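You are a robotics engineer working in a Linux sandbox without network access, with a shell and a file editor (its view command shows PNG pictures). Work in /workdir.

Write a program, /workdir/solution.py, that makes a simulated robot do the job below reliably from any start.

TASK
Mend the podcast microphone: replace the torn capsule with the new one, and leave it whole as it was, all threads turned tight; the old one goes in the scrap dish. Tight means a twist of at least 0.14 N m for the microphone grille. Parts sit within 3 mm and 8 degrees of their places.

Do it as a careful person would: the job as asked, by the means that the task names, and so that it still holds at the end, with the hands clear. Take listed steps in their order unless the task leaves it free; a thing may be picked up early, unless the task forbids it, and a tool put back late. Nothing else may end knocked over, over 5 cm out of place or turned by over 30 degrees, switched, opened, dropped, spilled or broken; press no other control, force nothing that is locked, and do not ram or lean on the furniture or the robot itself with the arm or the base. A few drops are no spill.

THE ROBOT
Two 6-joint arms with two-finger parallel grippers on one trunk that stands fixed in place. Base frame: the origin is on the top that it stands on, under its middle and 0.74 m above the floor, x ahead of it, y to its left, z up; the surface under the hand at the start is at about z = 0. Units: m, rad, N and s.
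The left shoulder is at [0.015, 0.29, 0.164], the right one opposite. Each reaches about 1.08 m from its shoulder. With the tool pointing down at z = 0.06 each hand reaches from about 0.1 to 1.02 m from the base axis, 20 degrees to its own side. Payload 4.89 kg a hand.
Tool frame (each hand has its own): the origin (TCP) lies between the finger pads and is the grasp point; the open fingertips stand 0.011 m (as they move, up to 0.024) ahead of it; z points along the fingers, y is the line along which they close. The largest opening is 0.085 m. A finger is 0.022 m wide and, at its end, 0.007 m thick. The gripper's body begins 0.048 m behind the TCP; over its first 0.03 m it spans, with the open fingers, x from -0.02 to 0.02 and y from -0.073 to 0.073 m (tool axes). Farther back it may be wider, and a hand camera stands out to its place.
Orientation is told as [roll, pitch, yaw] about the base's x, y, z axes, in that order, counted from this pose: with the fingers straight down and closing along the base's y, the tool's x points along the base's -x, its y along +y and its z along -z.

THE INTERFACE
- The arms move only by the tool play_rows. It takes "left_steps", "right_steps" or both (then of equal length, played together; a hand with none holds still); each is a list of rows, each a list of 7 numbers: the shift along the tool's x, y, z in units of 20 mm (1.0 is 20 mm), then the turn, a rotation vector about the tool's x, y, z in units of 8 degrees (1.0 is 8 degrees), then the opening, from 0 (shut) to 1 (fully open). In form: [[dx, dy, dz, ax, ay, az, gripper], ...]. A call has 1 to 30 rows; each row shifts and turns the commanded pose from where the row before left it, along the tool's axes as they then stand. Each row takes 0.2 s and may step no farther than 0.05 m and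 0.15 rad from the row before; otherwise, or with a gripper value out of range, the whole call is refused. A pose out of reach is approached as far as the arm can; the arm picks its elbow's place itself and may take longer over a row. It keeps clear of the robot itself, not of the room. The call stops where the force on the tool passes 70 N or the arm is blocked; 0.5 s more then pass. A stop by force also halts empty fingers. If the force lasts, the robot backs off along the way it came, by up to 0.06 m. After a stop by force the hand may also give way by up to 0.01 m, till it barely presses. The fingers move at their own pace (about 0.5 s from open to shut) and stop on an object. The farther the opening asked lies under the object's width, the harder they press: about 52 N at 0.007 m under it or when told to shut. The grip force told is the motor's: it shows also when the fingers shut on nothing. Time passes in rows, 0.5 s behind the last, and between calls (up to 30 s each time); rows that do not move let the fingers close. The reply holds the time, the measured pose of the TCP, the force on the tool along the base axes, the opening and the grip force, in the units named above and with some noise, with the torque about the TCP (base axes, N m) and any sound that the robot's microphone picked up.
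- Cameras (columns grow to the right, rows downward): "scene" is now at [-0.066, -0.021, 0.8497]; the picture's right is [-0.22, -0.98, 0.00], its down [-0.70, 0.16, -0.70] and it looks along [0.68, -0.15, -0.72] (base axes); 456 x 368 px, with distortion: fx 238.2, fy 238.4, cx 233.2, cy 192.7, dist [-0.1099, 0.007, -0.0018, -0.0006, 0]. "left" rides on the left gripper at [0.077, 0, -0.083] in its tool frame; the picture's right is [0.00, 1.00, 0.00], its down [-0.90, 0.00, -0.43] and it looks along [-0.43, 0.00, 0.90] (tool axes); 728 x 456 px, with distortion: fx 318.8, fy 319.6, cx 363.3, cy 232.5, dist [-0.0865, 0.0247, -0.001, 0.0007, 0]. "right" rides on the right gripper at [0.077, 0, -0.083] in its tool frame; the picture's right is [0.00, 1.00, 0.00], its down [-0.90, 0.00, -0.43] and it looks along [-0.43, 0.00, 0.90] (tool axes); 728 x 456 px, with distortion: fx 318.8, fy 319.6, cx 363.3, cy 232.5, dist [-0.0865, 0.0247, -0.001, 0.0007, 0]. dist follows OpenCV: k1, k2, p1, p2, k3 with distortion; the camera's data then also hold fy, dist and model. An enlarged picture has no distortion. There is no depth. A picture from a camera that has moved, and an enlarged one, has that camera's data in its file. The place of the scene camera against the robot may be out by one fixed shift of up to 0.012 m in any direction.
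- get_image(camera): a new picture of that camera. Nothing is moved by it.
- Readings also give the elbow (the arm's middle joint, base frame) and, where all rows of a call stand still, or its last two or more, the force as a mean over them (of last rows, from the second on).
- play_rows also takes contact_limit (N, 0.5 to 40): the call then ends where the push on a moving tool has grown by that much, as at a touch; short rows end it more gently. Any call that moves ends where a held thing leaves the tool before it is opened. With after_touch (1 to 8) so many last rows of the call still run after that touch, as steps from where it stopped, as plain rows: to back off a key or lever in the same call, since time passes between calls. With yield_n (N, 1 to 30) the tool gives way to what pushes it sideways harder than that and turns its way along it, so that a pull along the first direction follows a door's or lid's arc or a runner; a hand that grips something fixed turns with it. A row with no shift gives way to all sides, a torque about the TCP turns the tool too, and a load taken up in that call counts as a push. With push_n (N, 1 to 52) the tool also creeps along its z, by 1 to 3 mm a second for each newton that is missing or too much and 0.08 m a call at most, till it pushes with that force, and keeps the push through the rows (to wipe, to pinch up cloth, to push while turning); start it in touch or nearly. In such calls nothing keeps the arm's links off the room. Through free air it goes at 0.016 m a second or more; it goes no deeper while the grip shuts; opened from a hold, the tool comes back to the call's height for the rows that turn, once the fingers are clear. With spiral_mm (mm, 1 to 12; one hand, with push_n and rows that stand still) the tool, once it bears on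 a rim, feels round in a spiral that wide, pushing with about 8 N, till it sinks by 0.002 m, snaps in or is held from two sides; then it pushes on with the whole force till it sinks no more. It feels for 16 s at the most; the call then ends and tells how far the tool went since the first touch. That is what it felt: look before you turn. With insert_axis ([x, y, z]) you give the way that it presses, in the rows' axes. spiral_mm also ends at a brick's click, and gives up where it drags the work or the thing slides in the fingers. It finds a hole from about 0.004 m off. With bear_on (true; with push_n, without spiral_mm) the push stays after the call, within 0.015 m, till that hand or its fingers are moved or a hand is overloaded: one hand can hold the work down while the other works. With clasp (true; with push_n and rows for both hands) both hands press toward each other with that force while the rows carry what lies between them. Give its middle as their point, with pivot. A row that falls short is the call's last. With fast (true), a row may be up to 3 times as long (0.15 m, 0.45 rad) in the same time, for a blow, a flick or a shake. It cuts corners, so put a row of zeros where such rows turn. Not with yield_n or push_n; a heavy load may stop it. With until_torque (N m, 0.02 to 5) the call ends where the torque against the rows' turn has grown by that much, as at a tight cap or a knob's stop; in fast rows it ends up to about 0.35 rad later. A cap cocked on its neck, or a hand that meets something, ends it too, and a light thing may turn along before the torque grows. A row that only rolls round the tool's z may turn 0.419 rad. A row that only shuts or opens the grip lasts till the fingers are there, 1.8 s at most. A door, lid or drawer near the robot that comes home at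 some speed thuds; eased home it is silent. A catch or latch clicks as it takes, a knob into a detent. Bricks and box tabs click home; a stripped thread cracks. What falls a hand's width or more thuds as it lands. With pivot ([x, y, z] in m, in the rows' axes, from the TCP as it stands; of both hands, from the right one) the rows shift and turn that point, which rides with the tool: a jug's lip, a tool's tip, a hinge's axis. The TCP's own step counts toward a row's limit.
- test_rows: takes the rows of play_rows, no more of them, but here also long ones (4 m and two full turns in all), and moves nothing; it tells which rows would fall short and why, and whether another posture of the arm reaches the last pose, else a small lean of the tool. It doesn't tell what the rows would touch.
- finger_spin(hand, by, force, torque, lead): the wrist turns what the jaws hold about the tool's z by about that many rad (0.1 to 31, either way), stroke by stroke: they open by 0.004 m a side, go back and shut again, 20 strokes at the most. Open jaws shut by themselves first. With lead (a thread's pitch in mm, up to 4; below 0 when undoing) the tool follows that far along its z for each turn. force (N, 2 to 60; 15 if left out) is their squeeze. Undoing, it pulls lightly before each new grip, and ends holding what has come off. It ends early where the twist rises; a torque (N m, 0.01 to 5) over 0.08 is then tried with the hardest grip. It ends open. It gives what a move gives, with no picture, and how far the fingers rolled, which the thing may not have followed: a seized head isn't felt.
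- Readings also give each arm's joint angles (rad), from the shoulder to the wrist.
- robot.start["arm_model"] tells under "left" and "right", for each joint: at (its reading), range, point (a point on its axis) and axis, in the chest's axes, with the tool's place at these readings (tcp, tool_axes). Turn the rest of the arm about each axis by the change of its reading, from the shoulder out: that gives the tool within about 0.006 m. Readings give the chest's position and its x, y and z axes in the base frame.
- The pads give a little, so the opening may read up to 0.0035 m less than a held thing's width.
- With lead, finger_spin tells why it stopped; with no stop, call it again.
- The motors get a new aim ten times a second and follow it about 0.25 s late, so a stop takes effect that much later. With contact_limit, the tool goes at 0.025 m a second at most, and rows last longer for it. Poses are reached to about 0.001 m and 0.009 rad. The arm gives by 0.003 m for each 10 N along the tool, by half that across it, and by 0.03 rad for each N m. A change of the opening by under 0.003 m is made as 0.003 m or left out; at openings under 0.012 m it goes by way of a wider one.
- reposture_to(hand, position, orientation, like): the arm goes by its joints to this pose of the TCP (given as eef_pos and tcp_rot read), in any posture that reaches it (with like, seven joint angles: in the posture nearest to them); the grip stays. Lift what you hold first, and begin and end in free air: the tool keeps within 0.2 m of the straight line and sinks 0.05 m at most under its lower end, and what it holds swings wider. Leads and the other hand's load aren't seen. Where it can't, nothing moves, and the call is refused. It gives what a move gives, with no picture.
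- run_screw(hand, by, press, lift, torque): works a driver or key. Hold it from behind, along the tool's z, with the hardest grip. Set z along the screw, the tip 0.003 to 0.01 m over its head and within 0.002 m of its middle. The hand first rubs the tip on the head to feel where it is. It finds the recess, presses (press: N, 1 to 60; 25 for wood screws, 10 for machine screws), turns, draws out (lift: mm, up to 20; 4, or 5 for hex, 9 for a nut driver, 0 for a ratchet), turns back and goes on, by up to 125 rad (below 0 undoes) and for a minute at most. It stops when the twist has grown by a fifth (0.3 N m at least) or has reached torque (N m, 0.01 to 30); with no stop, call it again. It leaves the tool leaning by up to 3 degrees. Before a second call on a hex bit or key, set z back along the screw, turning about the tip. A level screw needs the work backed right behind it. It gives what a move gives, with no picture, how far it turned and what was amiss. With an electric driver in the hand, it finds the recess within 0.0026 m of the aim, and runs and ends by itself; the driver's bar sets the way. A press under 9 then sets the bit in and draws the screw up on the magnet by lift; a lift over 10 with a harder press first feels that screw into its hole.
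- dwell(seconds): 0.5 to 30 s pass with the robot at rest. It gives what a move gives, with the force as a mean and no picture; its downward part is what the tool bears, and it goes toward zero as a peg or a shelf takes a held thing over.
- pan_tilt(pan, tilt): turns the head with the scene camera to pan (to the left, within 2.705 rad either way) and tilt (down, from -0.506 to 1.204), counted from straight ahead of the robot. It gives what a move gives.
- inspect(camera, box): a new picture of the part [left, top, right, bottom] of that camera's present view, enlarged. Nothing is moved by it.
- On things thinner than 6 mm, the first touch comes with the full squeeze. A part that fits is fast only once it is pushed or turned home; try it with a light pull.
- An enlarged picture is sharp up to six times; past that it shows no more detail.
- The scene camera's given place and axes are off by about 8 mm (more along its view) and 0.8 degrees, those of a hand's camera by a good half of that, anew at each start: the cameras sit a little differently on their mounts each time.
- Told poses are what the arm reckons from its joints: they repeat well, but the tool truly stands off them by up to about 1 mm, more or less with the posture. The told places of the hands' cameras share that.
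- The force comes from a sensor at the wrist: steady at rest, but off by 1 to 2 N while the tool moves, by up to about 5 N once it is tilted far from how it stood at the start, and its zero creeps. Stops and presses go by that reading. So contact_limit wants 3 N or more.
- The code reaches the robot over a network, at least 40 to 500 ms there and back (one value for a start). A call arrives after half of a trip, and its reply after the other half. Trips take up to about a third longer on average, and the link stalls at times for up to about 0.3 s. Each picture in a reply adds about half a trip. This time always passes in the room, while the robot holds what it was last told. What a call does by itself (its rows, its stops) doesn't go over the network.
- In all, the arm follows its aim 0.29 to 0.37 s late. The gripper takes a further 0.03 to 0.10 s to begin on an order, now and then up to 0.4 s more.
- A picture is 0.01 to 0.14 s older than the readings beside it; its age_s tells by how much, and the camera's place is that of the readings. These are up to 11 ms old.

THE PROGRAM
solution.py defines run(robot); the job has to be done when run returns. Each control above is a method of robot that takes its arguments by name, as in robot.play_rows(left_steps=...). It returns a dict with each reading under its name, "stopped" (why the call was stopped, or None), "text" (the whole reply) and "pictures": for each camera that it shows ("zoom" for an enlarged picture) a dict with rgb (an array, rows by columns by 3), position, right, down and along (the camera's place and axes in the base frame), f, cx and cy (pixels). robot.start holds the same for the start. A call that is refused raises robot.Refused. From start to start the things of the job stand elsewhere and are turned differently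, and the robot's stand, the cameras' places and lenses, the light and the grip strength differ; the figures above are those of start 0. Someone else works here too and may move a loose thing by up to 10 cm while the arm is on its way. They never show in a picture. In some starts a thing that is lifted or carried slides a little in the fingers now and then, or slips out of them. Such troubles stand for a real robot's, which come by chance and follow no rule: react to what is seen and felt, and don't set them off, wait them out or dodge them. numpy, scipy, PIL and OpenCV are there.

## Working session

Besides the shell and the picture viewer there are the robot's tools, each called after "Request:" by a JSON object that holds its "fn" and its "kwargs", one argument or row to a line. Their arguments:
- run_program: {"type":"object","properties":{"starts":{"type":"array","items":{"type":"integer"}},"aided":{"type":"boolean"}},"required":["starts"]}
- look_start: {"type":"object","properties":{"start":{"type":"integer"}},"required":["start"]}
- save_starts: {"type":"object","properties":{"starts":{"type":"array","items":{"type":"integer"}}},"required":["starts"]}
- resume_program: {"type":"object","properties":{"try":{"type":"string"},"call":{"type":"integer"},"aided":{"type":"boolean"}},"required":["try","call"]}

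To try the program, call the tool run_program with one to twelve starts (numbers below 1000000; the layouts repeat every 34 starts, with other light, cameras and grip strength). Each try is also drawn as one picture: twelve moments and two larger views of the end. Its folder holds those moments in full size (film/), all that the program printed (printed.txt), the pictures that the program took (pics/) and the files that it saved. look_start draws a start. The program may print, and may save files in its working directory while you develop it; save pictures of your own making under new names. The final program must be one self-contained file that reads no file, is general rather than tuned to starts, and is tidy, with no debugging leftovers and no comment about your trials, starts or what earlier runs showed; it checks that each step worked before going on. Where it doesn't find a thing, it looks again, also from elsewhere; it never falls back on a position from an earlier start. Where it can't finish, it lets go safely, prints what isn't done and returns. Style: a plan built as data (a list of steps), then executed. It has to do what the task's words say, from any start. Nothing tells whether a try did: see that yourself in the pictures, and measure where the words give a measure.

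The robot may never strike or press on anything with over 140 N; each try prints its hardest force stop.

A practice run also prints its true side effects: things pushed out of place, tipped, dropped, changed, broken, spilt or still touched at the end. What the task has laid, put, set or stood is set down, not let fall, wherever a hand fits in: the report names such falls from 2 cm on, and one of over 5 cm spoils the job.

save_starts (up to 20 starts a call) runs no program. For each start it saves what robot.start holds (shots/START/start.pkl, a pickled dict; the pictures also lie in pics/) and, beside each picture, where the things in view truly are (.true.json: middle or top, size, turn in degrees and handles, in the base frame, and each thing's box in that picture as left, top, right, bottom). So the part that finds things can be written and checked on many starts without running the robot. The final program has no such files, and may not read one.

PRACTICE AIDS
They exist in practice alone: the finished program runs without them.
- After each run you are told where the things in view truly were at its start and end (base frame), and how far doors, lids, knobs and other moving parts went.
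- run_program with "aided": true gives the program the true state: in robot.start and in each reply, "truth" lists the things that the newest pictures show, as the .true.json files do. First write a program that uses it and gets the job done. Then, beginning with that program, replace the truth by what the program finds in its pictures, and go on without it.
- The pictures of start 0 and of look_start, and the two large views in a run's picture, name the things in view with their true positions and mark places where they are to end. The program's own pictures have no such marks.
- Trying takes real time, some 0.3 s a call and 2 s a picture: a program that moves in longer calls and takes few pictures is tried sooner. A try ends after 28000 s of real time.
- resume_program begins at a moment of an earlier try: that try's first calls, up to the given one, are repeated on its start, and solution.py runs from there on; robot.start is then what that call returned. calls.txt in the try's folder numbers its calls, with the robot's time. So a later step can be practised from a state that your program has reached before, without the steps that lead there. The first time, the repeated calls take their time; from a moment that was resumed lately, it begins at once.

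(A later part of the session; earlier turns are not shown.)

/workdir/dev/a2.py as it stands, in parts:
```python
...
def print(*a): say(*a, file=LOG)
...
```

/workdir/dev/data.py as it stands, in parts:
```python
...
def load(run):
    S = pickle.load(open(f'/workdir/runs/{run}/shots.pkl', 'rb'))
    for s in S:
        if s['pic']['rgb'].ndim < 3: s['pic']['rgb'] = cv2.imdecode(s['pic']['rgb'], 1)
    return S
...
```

```bash
cd /workdir; cat src/10_vision.py; ls dev runs; cat dev/build.sh dev/rec.py dev/ed.py
```

```text
# ---------------------------------------------------------------- shapes

class Lathe:
    """A solid of revolution. The profile lists (radius, height, whether a line shows there) from the foot up."""

    def __init__(self, *profile):
        rows = np.array(profile, float)
        self.r, self.z, self.crease = rows[:, 0] * MM, rows[:, 1] * MM, rows[:, 2] > 0

    def holds(self, points):
        height = points[..., 2]
        within = (height > self.z[0] + SKIN) & (height < self.z[-1] - SKIN)
        return within & (apart(points, 0) < np.interp(height, self.z, self.r) - SKIN)

    def edges(self, eye, spacing):
        """Points and directions of the creases, and of the outline as seen from the eye."""
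        r, z = np.r_[0, self.r, 0], np.r_[self.z[0], self.z, self.z[-1]]
        out, up = np.diff(z), -np.diff(r)
        points, directions = [], []
        for i in range(1, len(r) - 1):
            angle = np.linspace(0, 2 * np.pi, int(2 * np.pi * r[i] / spacing) + 8, endpoint=False)
            radial = np.c_[np.cos(angle), np.sin(angle), 0 * angle]
            below, above = (out[k] * (radial @ eye - r[i]) + up[k] * (eye[2] - z[i]) > 0 for k in (i - 1, i))
            seen = below | above if self.crease[i - 1] else below != above
            points.append(r[i] * radial[seen] + z[i] * UP)
            directions.append(np.cross(UP, radial[seen]))
            cosine = (r[i] - up[i] * (eye[2] - z[i]) / max(out[i], 1e-9)) / np.hypot(*eye[:2])
            if out[i] > 0 and abs(cosine) < 1:
                for angle in np.arctan2(eye[1], eye[0]) + np.array([1, -1]) * np.arccos(cosine):
                    radial = np.array([np.cos(angle), np.sin(angle), 0])
                    line = segment(r[i] * radial + z[i] * UP, r[i + 1] * radial + z[i + 1] * UP, spacing)
                    points.append(line[0])
                    directions.append(line[1])
        return np.vstack(points), np.vstack(directions)


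class Block:
    """A box between two corners; a flat one is just a drawn rectangle."""

    def __init__(self, low, high):
        self.low, self.high = np.array(low) * MM, np.array(high) * MM

    def holds(self, points):
        return ((points > self.low + SKIN) & (points < self.high - SKIN)).all(-1)

    def edges(self, eye, spacing):
        corners = np.unique(list(itertools.product(*zip(self.low, self.high))), axis=0)
        lines = [segment(a, b, spacing) for a, b in itertools.combinations(corners, 2) if (a != b).sum() == 1]
        return np.vstack([line[0] for line in lines]), np.vstack([line[1] for line in lines])


class Raised:
    """A solid that stands at some height in its body, and may be turned there."""

    def __init__(self, solid, height, axes=np.eye(3)):
        self.solid, self.shift, self.axes = solid, height * UP, axes

    def holds(self, points):
        return self.solid.holds((points - self.shift) @ self.axes)

    def edges(self, eye, spacing):
        points, directions = self.solid.edges((eye - self.shift) @ self.axes, spacing)
        return points @ self.axes.T + self.shift, directions @ self.axes.T


def segment(a, b, spacing):
    length = np.linalg.norm(b - a)
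    count = int(length / spacing + 0.5)
    share = (np.arange(count)[:, None] + 0.5) / max(count, 1)
    return a + share * (b - a), np.tile((b - a) / length, (count, 1))


class Body:
    """Solids with a common pose. One without solids stands for the error in a camera's told pose."""

    def __init__(self, solids=(), position=(0, 0, 0), axes=np.eye(3), radius=0.0, height=0.0):
        self.solids, self.position, self.axes = list(solids), np.array(position, float), axes
        self.radius, self.height = radius, height

    @property
    def middle(self):
        return self.position + self.height / 2 * self.axes[:, 2]

    @property
    def tilt(self):
        return np.arccos(min(self.axes[2, 2], 1.0))

    def place(self, middle, axes):
        self.position, self.axes = middle - self.height / 2 * axes[:, 2], axes

    def nudged(self, step):
        return self.position + step[:3], spin(step[3:]) @ self.axes

    def holds(self, points):
        local = (points - self.position) @ self.axes
        return np.any([solid.holds(local) for solid in self.solids], axis=0)


# ---------------------------------------------------------------- seeing

class View:
    """An undistorted picture in which the outlines of bodies are sought."""

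    def __init__(self, picture, mount, screens=()):
        self.rgb, self.mount, self.screens = picture['rgb'], mount, list(screens)
        self.origin = np.array(picture['position'])
        self.axes = np.array([picture['right'], picture['down'], picture['along']])
        self.f, self.middle = picture['f'], np.array([picture['cx'], picture['cy']])
        self.size = np.array(self.rgb.shape[1::-1])
        self.tones = np.log(cv2.GaussianBlur(self.rgb.astype(np.float32), (0, 0), 0.9) + 15)
        self.grains = {}

    @property
    def eye(self):
        return self.origin - self.mount.position @ self.mount.axes @ self.axes

    def project(self, points, mount=None):
        shift, turn = mount or (self.mount.position, self.mount.axes)
        q = (points - self.origin) @ (turn @ self.axes).T + shift
        return self.f * q[..., :2] / np.maximum(q[..., 2:], 1e-3) + self.middle

    def shows(self, pixels, margin=2):
        return ((pixels > margin) & (pixels < self.size - 1 - margin)).all(-1)

    def pixel(self, point):
        """The length that one pixel covers at this point."""
        return np.linalg.norm(point - self.eye) / self.f

    def hidden(self, points, screens):
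        rays = points[:, None] + (self.eye - points)[:, None] * SIGHT_STEPS[:, None]
        return np.any([each.holds(rays).any(1) for each in screens], axis=0)

    def faces(self, body):
        """Whether most of the body is in the picture and nothing else is in the way."""
        points = body.middle + grid((body.radius, body.radius, body.height / 2), body.radius / 2)[0] @ body.axes.T
        return np.mean(self.shows(self.project(points)) & ~self.hidden(points, set(self.screens) - {body})) > 0.7

    def outline(self, body, spacing=4):
        """The body's unhidden edge points in its own frame, with the edges' normals in the picture."""
        eye = (self.eye - body.position) @ body.axes
        parts = [solid.edges(eye, spacing * self.pixel(body.middle)) for solid in body.solids]
        local, along = (np.vstack(each) for each in zip(*parts))
        points = local @ body.axes.T + body.position
        tangents = (self.project(points + 1e-4 * along @ body.axes.T) - self.project(points)) / 1e-4
        lengths = np.linalg.norm(tangents, axis=1)
        seen = (lengths * self.pixel(body.middle) > END_ON) & ~self.hidden(points, {body, *self.screens})
        return local[seen], tangents[seen, ::-1] * [1, -1] / lengths[seen, None]

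    def grain(self, focus):
        """Per pixel the doubled angle of the edge there, as a vector that is long only at clear edges."""
        if focus not in self.grains:
            gx, gy = (cv2.Sobel(self.tones, cv2.CV_32F, *order, scale=1 / 8) for order in ((1, 0), (0, 1)))
            xx, yy, xy = (cv2.GaussianBlur(m.sum(2), (0, 0), focus.blur) for m in (gx * gx, gy * gy, gx * gy))
            self.grains[focus] = np.dstack([xx - yy, 2 * xy]) / (xx + yy + focus.slope ** 2)[..., None]
        return self.grains[focus]

    def agreement(self, body, shifts=np.zeros((1, 3)), focus=EVEN):
        """How well the picture's edges follow the body's (1 at best), for each shift of the body."""
        local, normals = self.outline(body, focus.spacing)
        pixels = self.project(local @ body.axes.T + body.position + shifts[:, None])
        shown = self.shows(pixels)
        u, v = np.where(shown[..., None], pixels + 0.5, 0).astype(int).transpose(2, 0, 1)
        doubled = np.c_[normals[:, 0] ** 2 - normals[:, 1] ** 2, 2 * normals[:, 0] * normals[:, 1]]
        votes = (self.grain(focus)[v, u] * doubled).sum(-1) * shown
        return votes.sum(1) / (np.maximum(shown.sum(1), 0.4 * len(local)) + 40 / focus.spacing)

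    def colours(self, points):
        """Log red, green and blue at these points; not a number where they are out of the picture."""
        pixels = self.project(points)
        shown = self.shows(pixels)[..., None]
        u, v = np.moveaxis(np.where(shown, pixels + 0.5, 0).astype(int), -1, 0)
        return np.moveaxis(np.where(shown, self.tones[v, u], np.nan), -1, 0)

    def nearest_edges(self, pixels, normals, reach):
        """Signed distance along each normal to the clearest edge within reach, and how clear that is."""
        steps = np.arange(-reach - 1, reach + 1.1, 0.5)
        across = pixels[:, None] + steps[:, None] * normals[:, None]
        tangents = (normals[:, ::-1] * [1, -1])[:, None]
        strips = [(across + k * tangents).astype(np.float32) for k in (-2, -1, 0, 1, 2)]
        tones = np.mean([cv2.remap(self.tones, strip, None, cv2.INTER_LINEAR) for strip in strips], axis=0)
        slope = np.linalg.norm(tones[:, 2:] - tones[:, :-2], axis=2)
        before, at, after, steps = slope[:, :-2], slope[:, 1:-1], slope[:, 2:], steps[2:-2]
        merit = ((at > before) & (at >= after)) * np.sqrt(at) * np.exp(-(steps / reach) ** 2)
        best = np.arange(len(pixels)), merit.argmax(1)
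        before, at, after = before[best], at[best], after[best]
        offset = steps[best[1]] + 0.25 * (after - before) / np.maximum(2 * at - before - after, 1e-6)
        return offset, (merit[best] > 0) * at ** 2 / (at ** 2 + FAINT_EDGE ** 2)


def search(views, body, spans, turns=STRAIGHT, focus=ROUGH, allowed=None, toll=0.0):
    """Shift the body within the spans, and turn it about its middle by one of the turns, to where it agrees best.

    A turn has to gain more agreement than the toll for each of its radians.
    """
    middle, axes, pixel = body.middle, body.axes, views[0].pixel
    best = -1.0, body.position, axes
    tiles, half_tile = grid(spans, 90 * pixel(middle))
    for tile, turn in itertools.product(tiles, turns):
        body.place(middle + tile, spin(turn) @ axes)
        shifts = grid(half_tile, focus.step * pixel(body.middle))[0]
        shifts = shifts[allowed(body.middle + shifts)] if allowed else shifts
        if len(shifts) and views[0].shows(views[0].project(body.middle), -200):
            scores = np.mean([view.agreement(body, shifts, focus) for view in views], axis=0)
            score = scores.max() - toll * np.linalg.norm(turn)
            if score > best[0]:
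                best = score, body.position + shifts[scores.argmax()], body.axes
    _, body.position, body.axes = best


def fit(views, bodies, freedom, reaches=NEAR):
    """Move the bodies and mounts named in freedom (spread of shift and turn) till the outlines match."""
    free = list(freedom)
    spread = np.array([freedom[each] for each in free], float)
    loose = spread > 0
    moved = np.zeros(loose.sum())

    def poses(step):
        steps = np.zeros(spread.shape)
        steps[loose] = step * spread[loose]
        return {each: each.nudged(row) for each, row in zip(free, steps)}

    for reach in reaches:
        marks = []
        for view, body in itertools.product(views, bodies):
            local, normals = view.outline(body)
            pixels = view.project(local @ body.axes.T + body.position)
            shown = view.shows(pixels, reach + 3)
            if shown.any():
                offset, weight = view.nearest_edges(pixels[shown], normals[shown], reach)
                target = (pixels[shown] * normals[shown]).sum(1) + offset
                marks.append((view, body, local[shown], normals[shown], target, weight))
        if not marks:
            return

        def misses(step):
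            pose, rows = poses(step), []
            for view, body, local, normals, target, _ in marks:
                position, axes = pose.get(body, (body.position, body.axes))
                pixels = view.project(local @ axes.T + position, pose.get(view.mount))
                rows.append((pixels * normals).sum(1) - target)
            return np.concatenate(rows)

        step, unit = np.zeros(len(moved)), np.eye(len(moved))
        miss = misses(step)
        slopes = np.array([misses(1e-3 * row) - miss for row in unit]).T / 1e-3
        clear = np.concatenate([mark[-1] for mark in marks])
        for _ in range(8):
            weighted = slopes.T * clear / (1 + ((miss + slopes @ step) / (0.3 * reach)) ** 2) ** 2 / PIXEL_DOUBT ** 2
            step = -np.linalg.solve(weighted @ slopes + unit, weighted @ miss + moved)
        moved += step
        for each, (position, axes) in poses(step).items():
            each.position, each.axes = position, axes
dev:
a1.py
a2.py
build.sh
com.py
data.py
e1.py
e2.py
e3.py
e4.py
e5.py
e6.py
e7.py
e8.py
ed.py
exp_plug.py
f1.py
f2.py
fake.py
kin.py
lib0.py
lib1.py
mont.py
ov.py
rec.py
replay.py
rp.sh
scene.py
tune.py
vz.py

runs:
002_start1
004_start1
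005_start1
006_start1
007_start1
008_start1
008_start14
009_start1
010_start1
011_start1
012_start17
012_start2
012_start20
012_start3
012_start6
012_start7
013_start23
013_start24
013_start7
014_start0
014_start10
014_start11
014_start12
014_start23
014_start24
014_start4
014_start5
014_start6
014_start7
014_start8
014_start9
015_start23
016_start23
017_start23
018_start6
019_start0
019_start10
019_start11
019_start12
019_start24
019_start4
019_start40
019_start5
019_start57
019_start7
019_start8
019_start9
020_start4
021_start4
022_start12
022_start23
022_start4
022_start6
023_start23
024_start1
024_start12
024_start13
024_start15
024_start16
024_start18
024_start19
024_start2
024_start21
024_start22
024_start3
024_start6
#!/bin/bash
# build.sh [extra dev files]: without arguments the final program
cd /workdir; cat src/*.py "$@" > solution.py; python3 -m py_compile solution.py && wc -l solution.py; rm -rf __pycache__


# ---- dev wrapper
import pickle, traceback
class Recorder:
    def __init__(s, robot): s.robot, s.start, s.Refused, s.calls = robot, robot.start, robot.Refused, []
    def __getattr__(s, name):
        def call(**k):
            try: r = getattr(s.robot, name)(**k)
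            except s.Refused as e:
                s.calls.append((name, k, str(e))); raise
            q = dict(r); q['pictures'] = {c: {**p, 'rgb': cv2.imencode('.png', p['rgb'])[1]} for c, p in (r.get('pictures') or {}).items()}
            s.calls.append((name, k, q)); return r
        return call
real_run = run
def run(robot):
    rec = Recorder(robot)
    try: real_run(rec)
    except Exception: print(traceback.format_exc()[-900:])
    finally: pickle.dump((robot.start, rec.calls), open('rec.pkl', 'wb'))
def sub(f, *pairs):
    p='/workdir/src/'+f; s=open(p).read()
    for a,b in zip(pairs[::2],pairs[1::2]):
        assert s.count(a)==1,(s.count(a),a)
        s=s.replace(a,b)
    open(p,'w').write(s)
def between(f,a,b,new):
    p='/workdir/src/'+f; s=open(p).read()
    assert s.count(a)==1,(s.count(a),a)
    i=s.index(a); j=s.index(b,i+len(a)) if b else len(s)
    open(p,'w').write(s[:i]+new+s[j:])
```

```bash
cd /workdir; ls /tmp/log_024* /tmp/t7.py 2>&1 | head -20; cat dev/rp.sh; cat dev/replay.py
```

```text
/tmp/log_024_start1.txt
/tmp/log_024_start12.txt
/tmp/log_024_start13.txt
/tmp/log_024_start15.txt
/tmp/log_024_start16.txt
/tmp/log_024_start18.txt
/tmp/log_024_start19.txt
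/tmp/log_024_start2.txt
/tmp/log_024_start21.txt
/tmp/log_024_start22.txt
/tmp/log_024_start3.txt
/tmp/log_024_start6.txt
/tmp/t7.py
#!/bin/bash
cd /workdir; ls runs | grep "^$1" | OMP_NUM_THREADS=1 OPENBLAS_NUM_THREADS=1 xargs -P2 -I{} python3 dev/replay.py {} $2
"""replay.py RUN [cur]: replays a recorded try with logging into /tmp/log_RUN.txt; overlays in /tmp/ov_RUN.pkl"""
import sys, pickle, cv2, numpy as np, glob, time, builtins
run=sys.argv[1]; cur='cur' in sys.argv[2:]
start,calls=pickle.load(open(f'/workdir/runs/{run}/rec.pkl','rb'))
src=''.join(open(f).read() for f in sorted(glob.glob('/workdir/src/*.py'))) if cur else open(f'/workdir/runs/{run}/solution.py').read().split('# ---- dev wrapper')[0]
LOG=open(f'/tmp/log_{run}.txt','w'); np.set_printoptions(precision=1,suppress=True,linewidth=220,floatmode='fixed')
def log(*a): builtins.print(*a,file=LOG)
G={'print':lambda *a: log('!!',*a)}; exec(compile(src,'sol','exec'),G)
NAME={'torn capsule':'torn capsule','new capsule':'new capsule','pop screen':'inner pop screen','grille':'microphone grille','foam':'foam windscreen','microphone':'podcast microphone','dish':'scrap dish'}
truth={}; OV=[]; last=[start]
class End(BaseException): pass
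class Robot:
    class Refused(Exception): pass
    def __init__(s): s.start=start; s.i=0
    def __getattr__(s,name):
        def call(**k):
            if s.i>=len(calls): raise End
            n,kk,r=calls[s.i]; s.i+=1
            if n!=name: log('DIVERGED',s.i,n,name); raise End
            if isinstance(r,str): log('REFUSED',r); raise s.Refused(r)
            r=dict(r); r['pictures']={c:{**p,'rgb':cv2.imdecode(p['rgb'],1)} for c,p in r['pictures'].items()}
            for t in r.get('truth') or []:
                if 'centre' in t: truth[t['name']]=t
            if name=='play_rows':
                h='left' if 'left_steps' in k else 'right'; last[0]=r
                log(f"   . #{s.i} t{r['time']} {h[0]} n{len(k[h+'_steps'])}",r[h+'_eef_pos'],r[h+'_tcp_rot'],'F',r.get(h+'_mean force',r[h+'_contact_force']),'Tz',r[h+'_torque'][2],'w',r[h+'_gripper_width'],'g',r[h+'_gripper_force'],r.get('heard') or '',(r['stopped'] or '')[11:75])
            return r
        return call
def err(b):
    t=truth.get(NAME.get(getattr(b,'name',''),''))
    if not t: return str(b.position*1e3)
    c=b.middle if b.name!='microphone' else b.position+[0,0,0.064]
    return f"err {(c-t['centre'])*1e3} yaw {G['heading'](b.axes)/G['DEG']:.1f}/{t['yaw']-90:.0f} tilt {b.tilt/G['DEG']:.1f}/{t['tilt']}"
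def draw(view,bodies,tag):
    im=(255*(view.rgb/255.)**0.7).astype(np.uint8)
    for b in bodies:
        l,n=view.outline(b,5)
        for u,v in view.project(l@b.axes.T+b.position):
            if abs(u)<5000 and abs(v)<5000: cv2.circle(im,(int(round(u*16)),int(round(v*16))),18,(0,255,0),-1,cv2.LINE_AA,4)
    OV.append((f'{len(OV)} {tag}',cv2.imencode('.jpg',im)[1])); return len(OV)-1
fit0=G['fit']
def fit(views,bodies,freedom,*a,**k):
    fit0(views,bodies,freedom,*a,**k); who=sys._getframe(1).f_code.co_name; who=sys._getframe(2).f_code.co_name if who=='seen' else who
    if who=='measure': return
    ids=[draw(v,bodies,who+' '+getattr(bodies[-1],'name','')) for v in views]
    log(f'  > {who} ov{ids}',' | '.join(f"{getattr(b,'name','?')} ag {[round(float(v.agreement(b)[0]),2) for v in views]} {err(b)}" for b in bodies),*[f'mount {m.position*1e3}' for m in freedom if not m.solids])
G['fit']=fit
VIEWS=[]; view0=G['Bench'].view
def view(bench,arm,*a,**k):
    v=view0(bench,arm,*a,**k); import copy
    st=[]; f=sys._getframe(1)
    while f and f.f_code.co_name!='carry_out':
        if f.f_code.co_name not in('g','<genexpr>','<listcomp>'): st.append(f.f_code.co_name)
        f=f.f_back
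    VIEWS.append(dict(who=st,side=arm.side,pic=dict(rgb=cv2.imencode('.png',v.rgb)[1],position=v.origin,right=v.axes[0],down=v.axes[1],along=v.axes[2],f=v.f,cx=v.middle[0],cy=v.middle[1]),
        mount=(arm.mount.position.copy(),arm.mount.axes.copy()),arms={x.side:(x.position,x.axes,x.width) for x in (bench.hand,bench.helper)},
        things={n:(t.position.copy(),t.axes.copy(),t.state) for n,t in bench.things.items()},stack=[p.name for p in bench.mic.stack],truth=copy.deepcopy(truth),ov=len(OV)))
    LAST[:]=LAST[-1:]+[v]; return v
G['Bench'].view=view
measure0=G['Bench'].measure; LAST=[]
def measure(bench,part,*a,**k):
    r=measure0(bench,part,*a,**k); vs=LAST[-2:]
    log(f'  > measure ov{[draw(v,[bench.mic,part],part.name) for v in vs]} mic {err(bench.mic)[4:22]} | {part.name} {r:.2f} {[round(float(v.agreement(part)[0]),2) for v in vs]} {err(part)}'); return r
G['Bench'].measure=measure
def wrap(f):
    def g(bench,thing):
        t=time.process_time(); log(f'== {f.__name__} {thing.name} t{last[0]["time"]}'); return f(bench,thing)
    return g
for st in G['PLAN']:
    for k in st.ways: st.ways[k]=wrap(st.ways[k])
t0=time.time()
try: G['run'](Robot())
except End: log('END OF RECORD')
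except Exception:
    import traceback; log(traceback.format_exc())
log('cpu',round(time.time()-t0)); LOG.close(); pickle.dump(VIEWS,open(f'/tmp/views_{run}.pkl','wb')); pickle.dump(OV,open(f'/tmp/ov_{run}.pkl','wb'))
```

```bash
cd /workdir; awk '/== plug_in/{c++} c==1' /tmp/log_024_start6.txt | cut -c1-150 | sed -n 12,50p
```

```text
   . #179 t324.4 r n2 [0.5805, -0.1145, 0.1814] [-0.005, -0.524, 0.037] F [0.2, 1.0, -0.4] Tz -0.06 w 0.0288 g 51.0  
   . #180 t325.8 r n2 [0.5816, -0.1159, 0.1813] [-0.014, -0.522, 0.042] F [-0.8, 2.0, -0.7] Tz -0.13 w 0.0288 g 51.6  
  > measure ov[41] microphone ag [0.87] err [0.1 0.5 0.0] yaw 1.8/2 tilt 0.0/0
  > measure ov[42] microphone ag [0.76] err [0.1 0.5 0.0] yaw 1.8/2 tilt 0.0/0 mount [2.3 1.9 0.6]
  > measure ov[43] new capsule ag [0.71] err [ 0.7  0.6 -0.1] yaw 1.9/2 tilt 0.3/1
   . #183 t329.7 r n2 [0.5799, -0.1157, 0.1783] [-0.016, -0.578, 0.042] F [-0.7, 2.0, -0.5] Tz -0.15 w 0.0288 g 51.6  
   . #184 t331.0 r n2 [0.5804, -0.1147, 0.1778] [-0.016, -0.578, 0.042] F [-0.1, 1.8, -0.6] Tz -0.13 w 0.0288 g 51.3  
   . #185 t332.3 r n2 [0.5804, -0.1147, 0.1778] [-0.016, -0.578, 0.042] F [-0.28, 1.73, -0.66] Tz -0.11 w 0.0288 g 52.0  
   . #186 t333.6 r n2 [0.5804, -0.1147, 0.1778] [-0.016, -0.578, 0.042] F [-0.3, 2.0, -0.8] Tz -0.13 w 0.0288 g 51.7  
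   . #187 t334.9 r n2 [0.5801, -0.1145, 0.1767] [-0.007, -0.579, 0.028] F [0.4, 2.4, -0.4] Tz -0.16 w 0.0288 g 51.5  
   . #188 t336.3 r n4 [0.5796, -0.1148, 0.1727] [-0.007, -0.576, 0.03] F [-1.0, 1.5, -1.1] Tz -0.14 w 0.0288 g 50.9  row 4 (right hand): the force on 
   . #189 t337.6 r n3 [0.5795, -0.1148, 0.1731] [-0.007, -0.578, 0.028] F [-0.6, 1.7, -0.9] Tz -0.12 w 0.0288 g 51.7  row 3 (right hand): the force on
   . #190 t341.1 r n13 [0.5804, -0.1148, 0.1678] [-0.004, -0.587, 0.03] F [-0.05, 0.52, 10.08] Tz -0.13 w 0.0288 g 51.6  
   . #191 t342.6 r n3 [0.5803, -0.1148, 0.1675] [-0.003, -0.592, 0.03] F [-0.07, -0.01, 15.66] Tz -0.15 w 0.0288 g 51.6  
   . #192 t344.1 r n3 [0.5804, -0.1146, 0.1674] [-0.007, -0.592, 0.031] F [-0.39, -0.08, 20.03] Tz -0.15 w 0.0288 g 51.6  
   . #193 t345.6 r n3 [0.5809, -0.1147, 0.1661] [-0.007, -0.594, 0.031] F [-0.12, 1.07, 23.73] Tz -0.16 w 0.0288 g 51.8 snap 
   . #194 t346.7 r n1 [0.581, -0.1147, 0.1661] [-0.007, -0.588, 0.03] F [1.8, 3.5, 7.8] Tz -0.15 w 0.0288 g 51.0  
   . #195 t348.2 r n3 [0.581, -0.1147, 0.1661] [-0.007, -0.586, 0.03] F [2.05, 4.04, 5.96] Tz -0.2 w 0.0288 g 51.5  
   . #196 t349.7 r n3 [0.581, -0.1147, 0.1662] [-0.005, -0.585, 0.028] F [2.37, 4.27, 3.96] Tz -0.24 w 0.0288 g 51.5  
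   . #197 t351.2 r n3 [0.5809, -0.1148, 0.1662] [-0.005, -0.585, 0.026] F [2.62, 4.45, 1.92] Tz -0.29 w 0.0288 g 51.3  
   . #198 t352.7 r n3 [0.5809, -0.1148, 0.1662] [-0.005, -0.581, 0.026] F [2.95, 4.09, -1.8] Tz -0.29 w 0.0288 g 51.6  
!! Setback in the step "plug in the new capsule": the new capsule has not snapped in.
   . #199 t354.1 r n7 [0.5809, -0.1146, 0.1663] [-0.007, -0.573, 0.031] F [-0.8, 1.8, -0.1] Tz -0.13 w 0.0288 g 51.7  row 4 (right hand): the force on
   . #200 t355.4 r n1 [0.5804, -0.115, 0.1662] [-0.007, -0.573, 0.031] F [-0.41, 1.21, -0.22] Tz -0.07 w 0.0428 g 0.1  
   . #201 t357.3 r n5 [0.5802, -0.115, 0.2599] [-0.007, -0.571, 0.031] F [0.0, 2.1, -0.5] Tz -0.17 w 0.0428 g 0.1  
== seek new capsule t357.3
   . #202 t359.4 r n6 [0.5865, -0.1151, 0.2428] [0.002, -0.005, 0.002] F [-0.1, 0.2, -0.2] Tz -0.03 w 0.0853 g 0.1  
   . #203 t360.8 r n2 [0.5868, -0.1151, 0.2413] [0.003, 0.003, 0.002] F [0.1, 0.0, 0.0] Tz -0.01 w 0.0853 g 0.1  
  > measure ov[44] microphone ag [0.89] err [-0.3 -0.2  0.0] yaw 1.8/2 tilt 0.0/0
  > measure ov[45] microphone ag [0.67] err [-0.3 -0.2  0.0] yaw 1.8/2 tilt 0.0/0 mount [2.5 2.1 0.6]
  > measure ov[46] new capsule ag [0.57] err [-0.2 -0.0 -0.6] yaw 1.8/2 tilt 0.8/0
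== unplug new capsule t360.8
   . #206 t364.8 r n2 [0.5881, -0.1138, 0.2214] [0.003, 0.003, 0.002] F [-0.1, 0.7, 0.1] Tz 0.01 w 0.0444 g 0.2  
   . #207 t366.1 r n2 [0.5883, -0.1138, 0.2224] [-0.002, 0.005, -0.003] F [-1.0, 0.0, -0.8] Tz 0.0 w 0.0444 g 0.1  
   . #208 t367.6 l n3 [0.5773, -0.0538, 0.1199] [-0.007, -0.958, -1.388] F [1.4, 1.9, 0.9] Tz -0.19 w 0.0704 g 0.1  
   . #209 t371.2 l n14 [0.5868, -0.1104, 0.0796] [-0.005, -0.958, -1.389] F [1.4, 1.5, 1.0] Tz -0.22 w 0.0704 g 0.1  
   . #210 t373.2 l n1 [0.5865, -0.11, 0.0797] [-0.002, -0.957, -1.393] F [1.07, 2.07, 1.17] Tz 0.01 w 0.0463 g 51.4  
   . #211 t374.3 l n1 [0.5865, -0.11, 0.0797] [0.0, -0.958, -1.393] F [-2.0, 6.9, 3.4] Tz -0.67 w 0.0463 g 51.6  
   . #212 t375.6 r n2 [0.5883, -0.1138, 0.2225] [-0.002, 0.003, -0.003] F [-0.93, 0.11, -0.54] Tz 0.01 w 0.0444 g 0.0  
```

```bash
cd /workdir; awk '/== pull_off/{c++} c==1' /tmp/log_024_start15.txt | cut -c1-170 | sed -n 10,52p
```

```text
   . #36 t69.3 r n17 [0.5904, -0.014, 0.1638] [-0.007, -0.003, 1.568] F [0.1, 0.3, -0.9] Tz 0.02 w 0.0764 g 0.0  
   . #37 t70.6 r n1 [0.5901, -0.0139, 0.1643] [-0.007, -0.005, 1.568] F [-0.86, 0.33, 0.88] Tz 0.03 w 0.0573 g 15.8  
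   . #38 t72.4 r n4 [0.5904, -0.0148, 0.1784] [-0.002, -0.005, 1.567] F [-0.8, 1.1, -19.7] Tz 0.03 w 0.0573 g 15.1  
   . #39 t74.1 r n4 [0.5909, -0.0144, 0.2] [-0.003, -0.005, 1.567] F [0.6, 0.8, -15.2] Tz 0.02 w 0.0573 g 15.4  
   . #40 t75.5 r n2 [0.5907, -0.0144, 0.2091] [-0.005, -0.005, 1.568] F [-0.1, 0.1, -19.7] Tz 0.05 w 0.0573 g 16.2  
   . #41 t77.7 r n2 [0.59, -0.0151, 0.2239] [-0.009, -0.005, 1.567] F [0.4, 0.3, 0.8] Tz 0.01 w 0.053 g 1.0  
   . #42 t79.1 r n1 [0.5897, -0.0149, 0.2251] [0.002, -0.005, 1.567] F [-0.35, 0.47, 2.51] Tz 0.0 w 0.0445 g 4.2  
   . #43 t80.9 l n1 [0.5901, -0.0102, 0.0792] [0.002, -0.962, -1.401] F [-1.03, 1.56, 2.24] Tz 0.03 w 0.0749 g 0.1  
   . #44 t82.2 l n2 [0.58, 0.0464, 0.1181] [0.002, -0.964, -1.402] F [-0.6, 1.9, 1.4] Tz -0.02 w 0.0749 g 0.0  
   . #45 t84.0 l n4 [0.5903, 0.1229, 0.1802] [-0.004, -0.958, -1.566] F [-0.2, 1.7, 1.3] Tz -0.01 w 0.0846 g 0.0  
   . #46 t86.7 r n4 [0.5904, -0.015, 0.2494] [0.0, -0.005, 1.567] F [-0.9, -0.1, -1.1] Tz 0.01 w 0.0445 g 3.7  
  > measure ov[9] microphone ag [0.85] err [-0.2  0.5  0.0] yaw -0.0/0 tilt 0.0/0
  > measure ov[10] microphone ag [0.3] err [-0.2  0.5  0.0] yaw -0.0/0 tilt 0.0/0 mount [ 0.8  3.7 -9.2]
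  > measure ov[11] foam ag [0.48] err [ 6.2  0.9 -0.8] yaw -0.0/1 tilt 0.1/0
== park foam t86.7
   . #49 t91.9 r n12 [0.4465, -0.1202, 0.2488] [0.003, -0.005, 0.0] F [-1.4, 0.4, -0.4] Tz 0.02 w 0.0445 g 3.7  
   . #50 t93.2 r n2 [0.4456, -0.1191, 0.2498] [0.003, -0.005, 0.002] F [-1.4, 0.8, -0.3] Tz 0.0 w 0.0445 g 3.4  
   . #52 t96.0 r n7 [0.4467, -0.1195, 0.0786] [0.002, -0.011, 0.002] F [-0.9, 0.5, 0.1] Tz 0.02 w 0.0445 g 3.7  
   . #53 t97.4 r n2 [0.4458, -0.1193, 0.0787] [-0.007, -0.002, 0.001] F [-0.7, 0.4, -0.1] Tz 0.02 w 0.0445 g 3.4  
   . #54 t99.9 r n7 [0.446, -0.1194, 0.0484] [-0.007, -0.002, 0.001] F [-1.2, -0.1, 0.4] Tz 0.02 w 0.0445 g 3.7  row 7 (right hand): the force on the tool changed by as m
   . #55 t101.2 r n1 [0.446, -0.1194, 0.0486] [-0.007, -0.002, 0.001] F [-1.12, 0.06, 0.26] Tz 0.02 w 0.076 g 0.1  
   . #56 t102.7 r n3 [0.446, -0.1194, 0.119] [-0.005, -0.002, 0.002] F [-0.8, 0.5, -0.4] Tz 0.01 w 0.076 g 0.0  
  > confirm ov[12] foam ag [0.0] err [  6.7   1.1 -79.0] yaw -89.8/-101 tilt 0.4/0
!! Setback in the step "take off the foam": the foam does not stand where it was put.
   . #58 t104.5 r n1 [0.4461, -0.1193, 0.1188] [-0.007, -0.002, 0.001] F [-0.72, 0.35, -0.39] Tz 0.0 w 0.085 g 0.0  
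   . #59 t107.1 r n8 [0.4456, -0.1197, 0.2605] [-0.007, -0.002, 0.001] F [-1.2, 0.2, -0.5] Tz -0.01 w 0.085 g 0.0  
== seek foam t107.1
   . #60 t109.8 l n9 [0.6412, 0.3854, 0.3611] [-0.002, 0.002, -1.569] F [0.1, 0.1, -0.1] Tz -0.02 w 0.0846 g 0.1  
   . #61 t111.4 r n3 [0.4458, -0.1204, 0.3411] [-0.005, -0.004, 0.002] F [-0.1, -0.3, -0.8] Tz 0.01 w 0.085 g 0.0  
   . #62 t113.6 r n6 [0.5101, -0.0154, 0.3404] [0.002, -0.002, 0.002] F [-1.1, -0.1, 0.1] Tz 0.01 w 0.085 g 0.1  
   . #63 t114.9 r n2 [0.5113, -0.0147, 0.3406] [0.002, -0.002, 0.002] F [-1.0, 0.0, -0.6] Tz 0.01 w 0.085 g 0.1  
  > discover ov[13] foam ag [0.81] err [-0.8  0.7 -0.0] yaw 0.0/-101 tilt 0.0/0
  > discover ov[14] foam ag [0.62] err [-0.9  5.0 -2.0] yaw 104.5/-101 tilt 90.0/0
== unscrew grille t114.9
   . #65 t121.2 r n6 [0.591, -0.0148, 0.2366] [0.001, -0.002, -0.007] F [-1.7, 0.1, 0.0] Tz 0.02 w 0.062 g 0.1  
   . #66 t122.5 r n2 [0.591, -0.0149, 0.2366] [0.002, -0.002, 0.001] F [-1.4, 0.3, 0.4] Tz 0.02 w 0.062 g 0.1  
  > confirm ov[15] microphone ag [0.91] err [0.2 0.7 0.0] yaw -0.0/0 tilt 0.0/0
   . #68 t125.7 r n6 [0.5912, -0.0147, 0.2357] [0.0, 0.002, -2.246] F [-0.9, 0.4, 0.2] Tz 0.01 w 0.062 g 0.1  
   . #69 t127.0 r n2 [0.5912, -0.0147, 0.2357] [0.0, 0.002, -2.246] F [-0.77, 0.19, 0.11] Tz 0.01 w 0.062 g 0.0  
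   . #70 t130.9 r n15 [0.5913, -0.0146, 0.1642] [0.0, 0.002, -2.246] F [-0.6, 0.7, 0.7] Tz 0.02 w 0.062 g 0.2  
   . #71 t132.3 r n1 [0.5914, -0.0147, 0.1643] [0.0, 0.003, -2.246] F [-0.61, 0.3, 0.8] Tz 0.02 w 0.0472 g 20.3  
   . #72 t136.1 r n14 [0.5914, -0.0149, 0.1653] [0.0, 0.002, -3.133] F [2.1, -2.3, -0.3] Tz -0.01 w 0.0468 g 18.4  
   . #73 t137.6 r n3 [0.5914, -0.0149, 0.1653] [0.0, 0.002, -3.126] F [2.36, -2.39, -2.22] Tz -0.01 w 0.0468 g 18.4  
```

```bash
cd /workdir; for f in /tmp/log_024_start*.txt; do echo $f; awk '/== pull_off/{c++} /== unscrew/{d++} c==1&&d==0' $f | grep -E "foam ag|foam 0|w 0.053|w 0.052" | cut -c1-130; done
```

```text
/tmp/log_024_start1.txt
   . #45 t79.2 r n2 [0.5899, -0.0149, 0.2546] [-0.002, -0.002, 1.567] F [0.0, 0.3, -0.2] Tz -0.03 w 0.0533 g 1.3  row 2 (right han
   . #46 t80.2 r n1 [0.5899, -0.0149, 0.2545] [-0.002, -0.002, 1.567] F [0.2, 0.4, -0.5] Tz -0.03 w 0.0533 g 1.3  
  > measure ov[11] foam ag [0.26] err [-6.4  0.3 -0.3] yaw -0.0/1 tilt 0.1/1
  > confirm ov[12] foam ag [0.91] err [-0.4 -0.0 -0.0] yaw -90.1/-89 tilt 0.3/0
/tmp/log_024_start12.txt
   . #42 t74.4 r n2 [0.5904, 0.0349, 0.2232] [-0.002, 0.0, 1.572] F [-0.1, 0.2, -0.1] Tz 0.0 w 0.0531 g 1.8  
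  > measure ov[9, 10] mic [0.4 0.7 0.0] yaw  | foam 0.36 [0.26, 0.46] err [-10.8  -1.1   0.1] yaw -0.0/2 tilt 0.0/0
  > confirm ov[11] foam ag [0.92] err [ 0.9  0.8 -0.0] yaw -90.0/-88 tilt 0.2/0
/tmp/log_024_start13.txt
  > measure ov[11] foam ag [0.28] err [-1.8  0.3 -0.2] yaw -0.0/1 tilt 0.0/0
  > confirm ov[12] foam ag [0.91] err [ 0.3 -0.0 -0.0] yaw -89.5/-89 tilt 0.3/0
/tmp/log_024_start15.txt
   . #41 t77.7 r n2 [0.59, -0.0151, 0.2239] [-0.009, -0.005, 1.567] F [0.4, 0.3, 0.8] Tz 0.01 w 0.053 g 1.0  
  > measure ov[11] foam ag [0.48] err [ 6.2  0.9 -0.8] yaw -0.0/1 tilt 0.1/0
  > confirm ov[12] foam ag [0.0] err [  6.7   1.1 -79.0] yaw -89.8/-101 tilt 0.4/0
  > discover ov[13] foam ag [0.81] err [-0.8  0.7 -0.0] yaw 0.0/-101 tilt 0.0/0
  > discover ov[14] foam ag [0.62] err [-0.9  5.0 -2.0] yaw 104.5/-101 tilt 90.0/0
/tmp/log_024_start16.txt
   . #43 t74.3 r n2 [0.5904, -0.0659, 0.2247] [0.001, -0.002, 1.571] F [0.2, 0.2, -0.1] Tz -0.01 w 0.052 g 1.3  
  > measure ov[11] foam ag [0.28] err [-5.6 -0.1 -0.1] yaw -0.0/0 tilt 0.1/0
  > confirm ov[12] foam ag [0.91] err [ 0.5 -0.6 -0.0] yaw -90.3/-90 tilt 0.1/0
/tmp/log_024_start18.txt
   . #43 t78.6 r n2 [0.5898, -0.0642, 0.2353] [-0.005, -0.005, 1.567] F [-0.4, 0.4, -0.2] Tz -0.03 w 0.0531 g 1.6  
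  > measure ov[9, 10] mic [-0.5  0.5  0.0] y | foam 0.44 [0.38, 0.5] err [-8.7  0.8  0.2] yaw -0.0/0 tilt 0.2/0
  > confirm ov[11] foam ag [0.92] err [-0.5  0.4 -0.0] yaw -90.0/-89 tilt 0.2/0
/tmp/log_024_start19.txt
   . #44 t72.0 r n2 [0.5901, -0.0145, 0.2345] [-0.004, -0.004, 1.567] F [0.2, 0.0, -0.5] Tz 0.0 w 0.0536 g 0.7  row 2 (right hand)
   . #45 t72.9 r n1 [0.5901, -0.0145, 0.2344] [-0.004, -0.004, 1.567] F [-0.1, 0.1, -0.5] Tz 0.0 w 0.0536 g 1.5  
  > measure ov[11] foam ag [0.33] err [ 6.0  2.4 -1.4] yaw -0.0/2 tilt 0.0/0
  > confirm ov[12] foam ag [0.91] err [ 0.7  0.3 -0.0] yaw -89.6/-87 tilt 0.1/0
/tmp/log_024_start2.txt
  > measure ov[11] foam ag [0.35] err [-5.6 -0.9 -0.4] yaw -0.0/2 tilt 0.0/0
  > confirm ov[12] foam ag [0.91] err [ 0.0 -0.1 -0.0] yaw -90.4/-88 tilt 0.3/0
/tmp/log_024_start21.txt
   . #42 t68.9 r n2 [0.5886, -0.0163, 0.2344] [-0.004, -0.003, 1.572] F [0.3, -0.4, -0.5] Tz -0.01 w 0.0533 g 1.2  
  > measure ov[11] foam ag [0.43] err [ 5.6  0.3 -1.2] yaw -0.0/0 tilt 0.0/0
  > confirm ov[12] foam ag [0.91] err [-0.4 -0.7 -0.0] yaw -90.4/-90 tilt 0.3/0
/tmp/log_024_start22.txt
   . #42 t69.4 r n2 [0.5899, -0.0147, 0.2352] [-0.002, -0.005, 1.574] F [-0.3, 0.3, -0.9] Tz 0.01 w 0.0525 g 1.3  
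  > measure ov[11] foam ag [0.3] err [-5.8 -0.7  0.2] yaw -0.0/2 tilt 0.0/1
  > confirm ov[12] foam ag [0.91] err [-0.6  0.5 -0.0] yaw -90.1/-88 tilt 0.0/0
/tmp/log_024_start3.txt
   . #43 t71.9 r n1 [0.5902, -0.0158, 0.2246] [-0.002, -0.005, 1.565] F [-0.03, 0.55, -0.24] Tz 0.0 w 0.0538 g 38.2  row 1 (right 
  > measure ov[11] foam ag [0.3] err [ 5.8 -0.1 -0.7] yaw 0.0/3 tilt 0.1/0
  > confirm ov[12] foam ag [0.9] err [ 0.7 -0.8 -0.0] yaw -89.6/-86 tilt 0.1/0
/tmp/log_024_start6.txt
   . #41 t75.5 r n2 [0.5895, -0.1151, 0.2343] [-0.003, -0.002, 1.571] F [-0.3, 0.0, -0.5] Tz -0.01 w 0.0528 g 1.4  
  > measure ov[11] foam ag [0.35] err [ 4.7  0.8 -0.6] yaw 0.0/0 tilt 0.0/0
  > confirm ov[12] foam ag [0.92] err [-0.9  0.2 -0.0] yaw -90.0/-90 tilt 0.3/0
```

```bash
cd /workdir; cat > /tmp/q.py <<'E'
import pickle,sys,numpy as np,glob
for run in sorted(glob.glob('/workdir/runs/024_*')):
    start,calls=pickle.load(open(run+'/rec.pkl','rb'))
    out=[];pos=None
    for i,(n,k,r) in enumerate(calls[:64]):
        if isinstance(r,str): continue
        if 'right_eef_pos' in r: pos=np.array(r['right_eef_pos']);w=r['right_gripper_width'];g=r['right_gripper_force']
        for t in r.get('truth') or []:
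            if t['name']=='foam windscreen' and 'centre' in t and i>40 and n=='inspect':
                out.append(f"#{i+1} {np.round((np.array(t['centre'])-pos)*1e3,1).tolist()} w{w} g{g} t{t['tilt']}")
    print(run[-8:],' | '.join(out[1:4]))
E
python3 /tmp/q.py
```

```text
4_start1 #53 [0.6, 0.0, -37.1] w0.044 g3.0 t1 | #56 [-0.5, 0.1, -37.4] w0.044 g3.1 t1 | #62 [-0.9, 0.0, -106.8] w0.077 g0.0 t0
_start12 #49 [0.2, 0.2, -6.2] w0.0437 g3.6 t0 | #52 [-1.0, 0.0, -6.3] w0.0437 g3.1 t0 | #58 [-1.2, 1.0, -76.2] w0.0764 g0.1 t0
_start13 #47 [0.0, -0.1, -15.6] w0.0408 g4.2 t0 | #50 [-1.0, -0.5, -15.6] w0.0408 g3.5 t0 | #56 [0.4, -0.1, -85.0] w0.0768 g0.1 t0
_start15 #48 [-0.4, -1.0, -7.4] w0.0445 g3.7 t0 | #51 [-0.6, 0.1, -7.8] w0.0445 g3.4 t0 | #57 [5.0, -8.6, 2.0] w0.076 g0.0 t0
_start16 #50 [0.0, 1.0, -2.9] w0.0428 g3.5 t0 | #53 [0.3, -0.5, -3.8] w0.0428 g3.6 t0 | #59 [0.0, 0.4, -73.2] w0.0764 g0.0 t0
_start18 #50 [0.7, -0.8, -17.9] w0.0445 g2.6 t0 | #53 [-0.4, -0.1, -18.2] w0.0445 g2.3 t0 | #59 [0.4, -0.7, -87.2] w0.0765 g0.1 t0
_start19 #52 [0.0, -0.2, -18.0] w0.0433 g3.7 t0 | #54 [0.8, 0.0, -18.0] w0.0433 g4.0 t0 | #59 [-0.4, 0.2, -87.1] w0.076 g0.1 t0
4_start2 #46 [-0.4, 0.6, -4.9] w0.0417 g3.4 t0 | #49 [-0.3, -0.3, -4.3] w0.0417 g3.5 t1 | #55 [0.0, -0.2, -74.3] w0.0764 g0.1 t0
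_start21 #49 [0.4, 1.0, -11.7] w0.0446 g3.5 t0 | #52 [1.1, -0.1, -11.5] w0.0443 g4.0 t0 | #57 [1.2, 1.2, -82.0] w0.0763 g0.0 t0
_start22 #49 [0.3, 0.2, -14.5] w0.0432 g3.7 t1 | #52 [0.4, -0.7, -14.4] w0.0432 g3.8 t1 | #58 [1.0, -0.1, -84.0] w0.0759 g0.0 t0
4_start3 #49 [0.1, -0.3, -6.5] w0.0422 g3.0 t0 | #52 [-0.4, -0.2, -6.5] w0.0422 g3.7 t0 | #57 [-0.4, 0.4, -76.1] w0.0765 g0.1 t0
4_start6 #48 [0.9, 0.0, -9.2] w0.044 g4.1 t0 | #51 [-0.1, -0.6, -9.5] w0.044 g3.7 t0 | #57 [1.1, -0.1, -79.3] w0.0764 g0.1 t0
```

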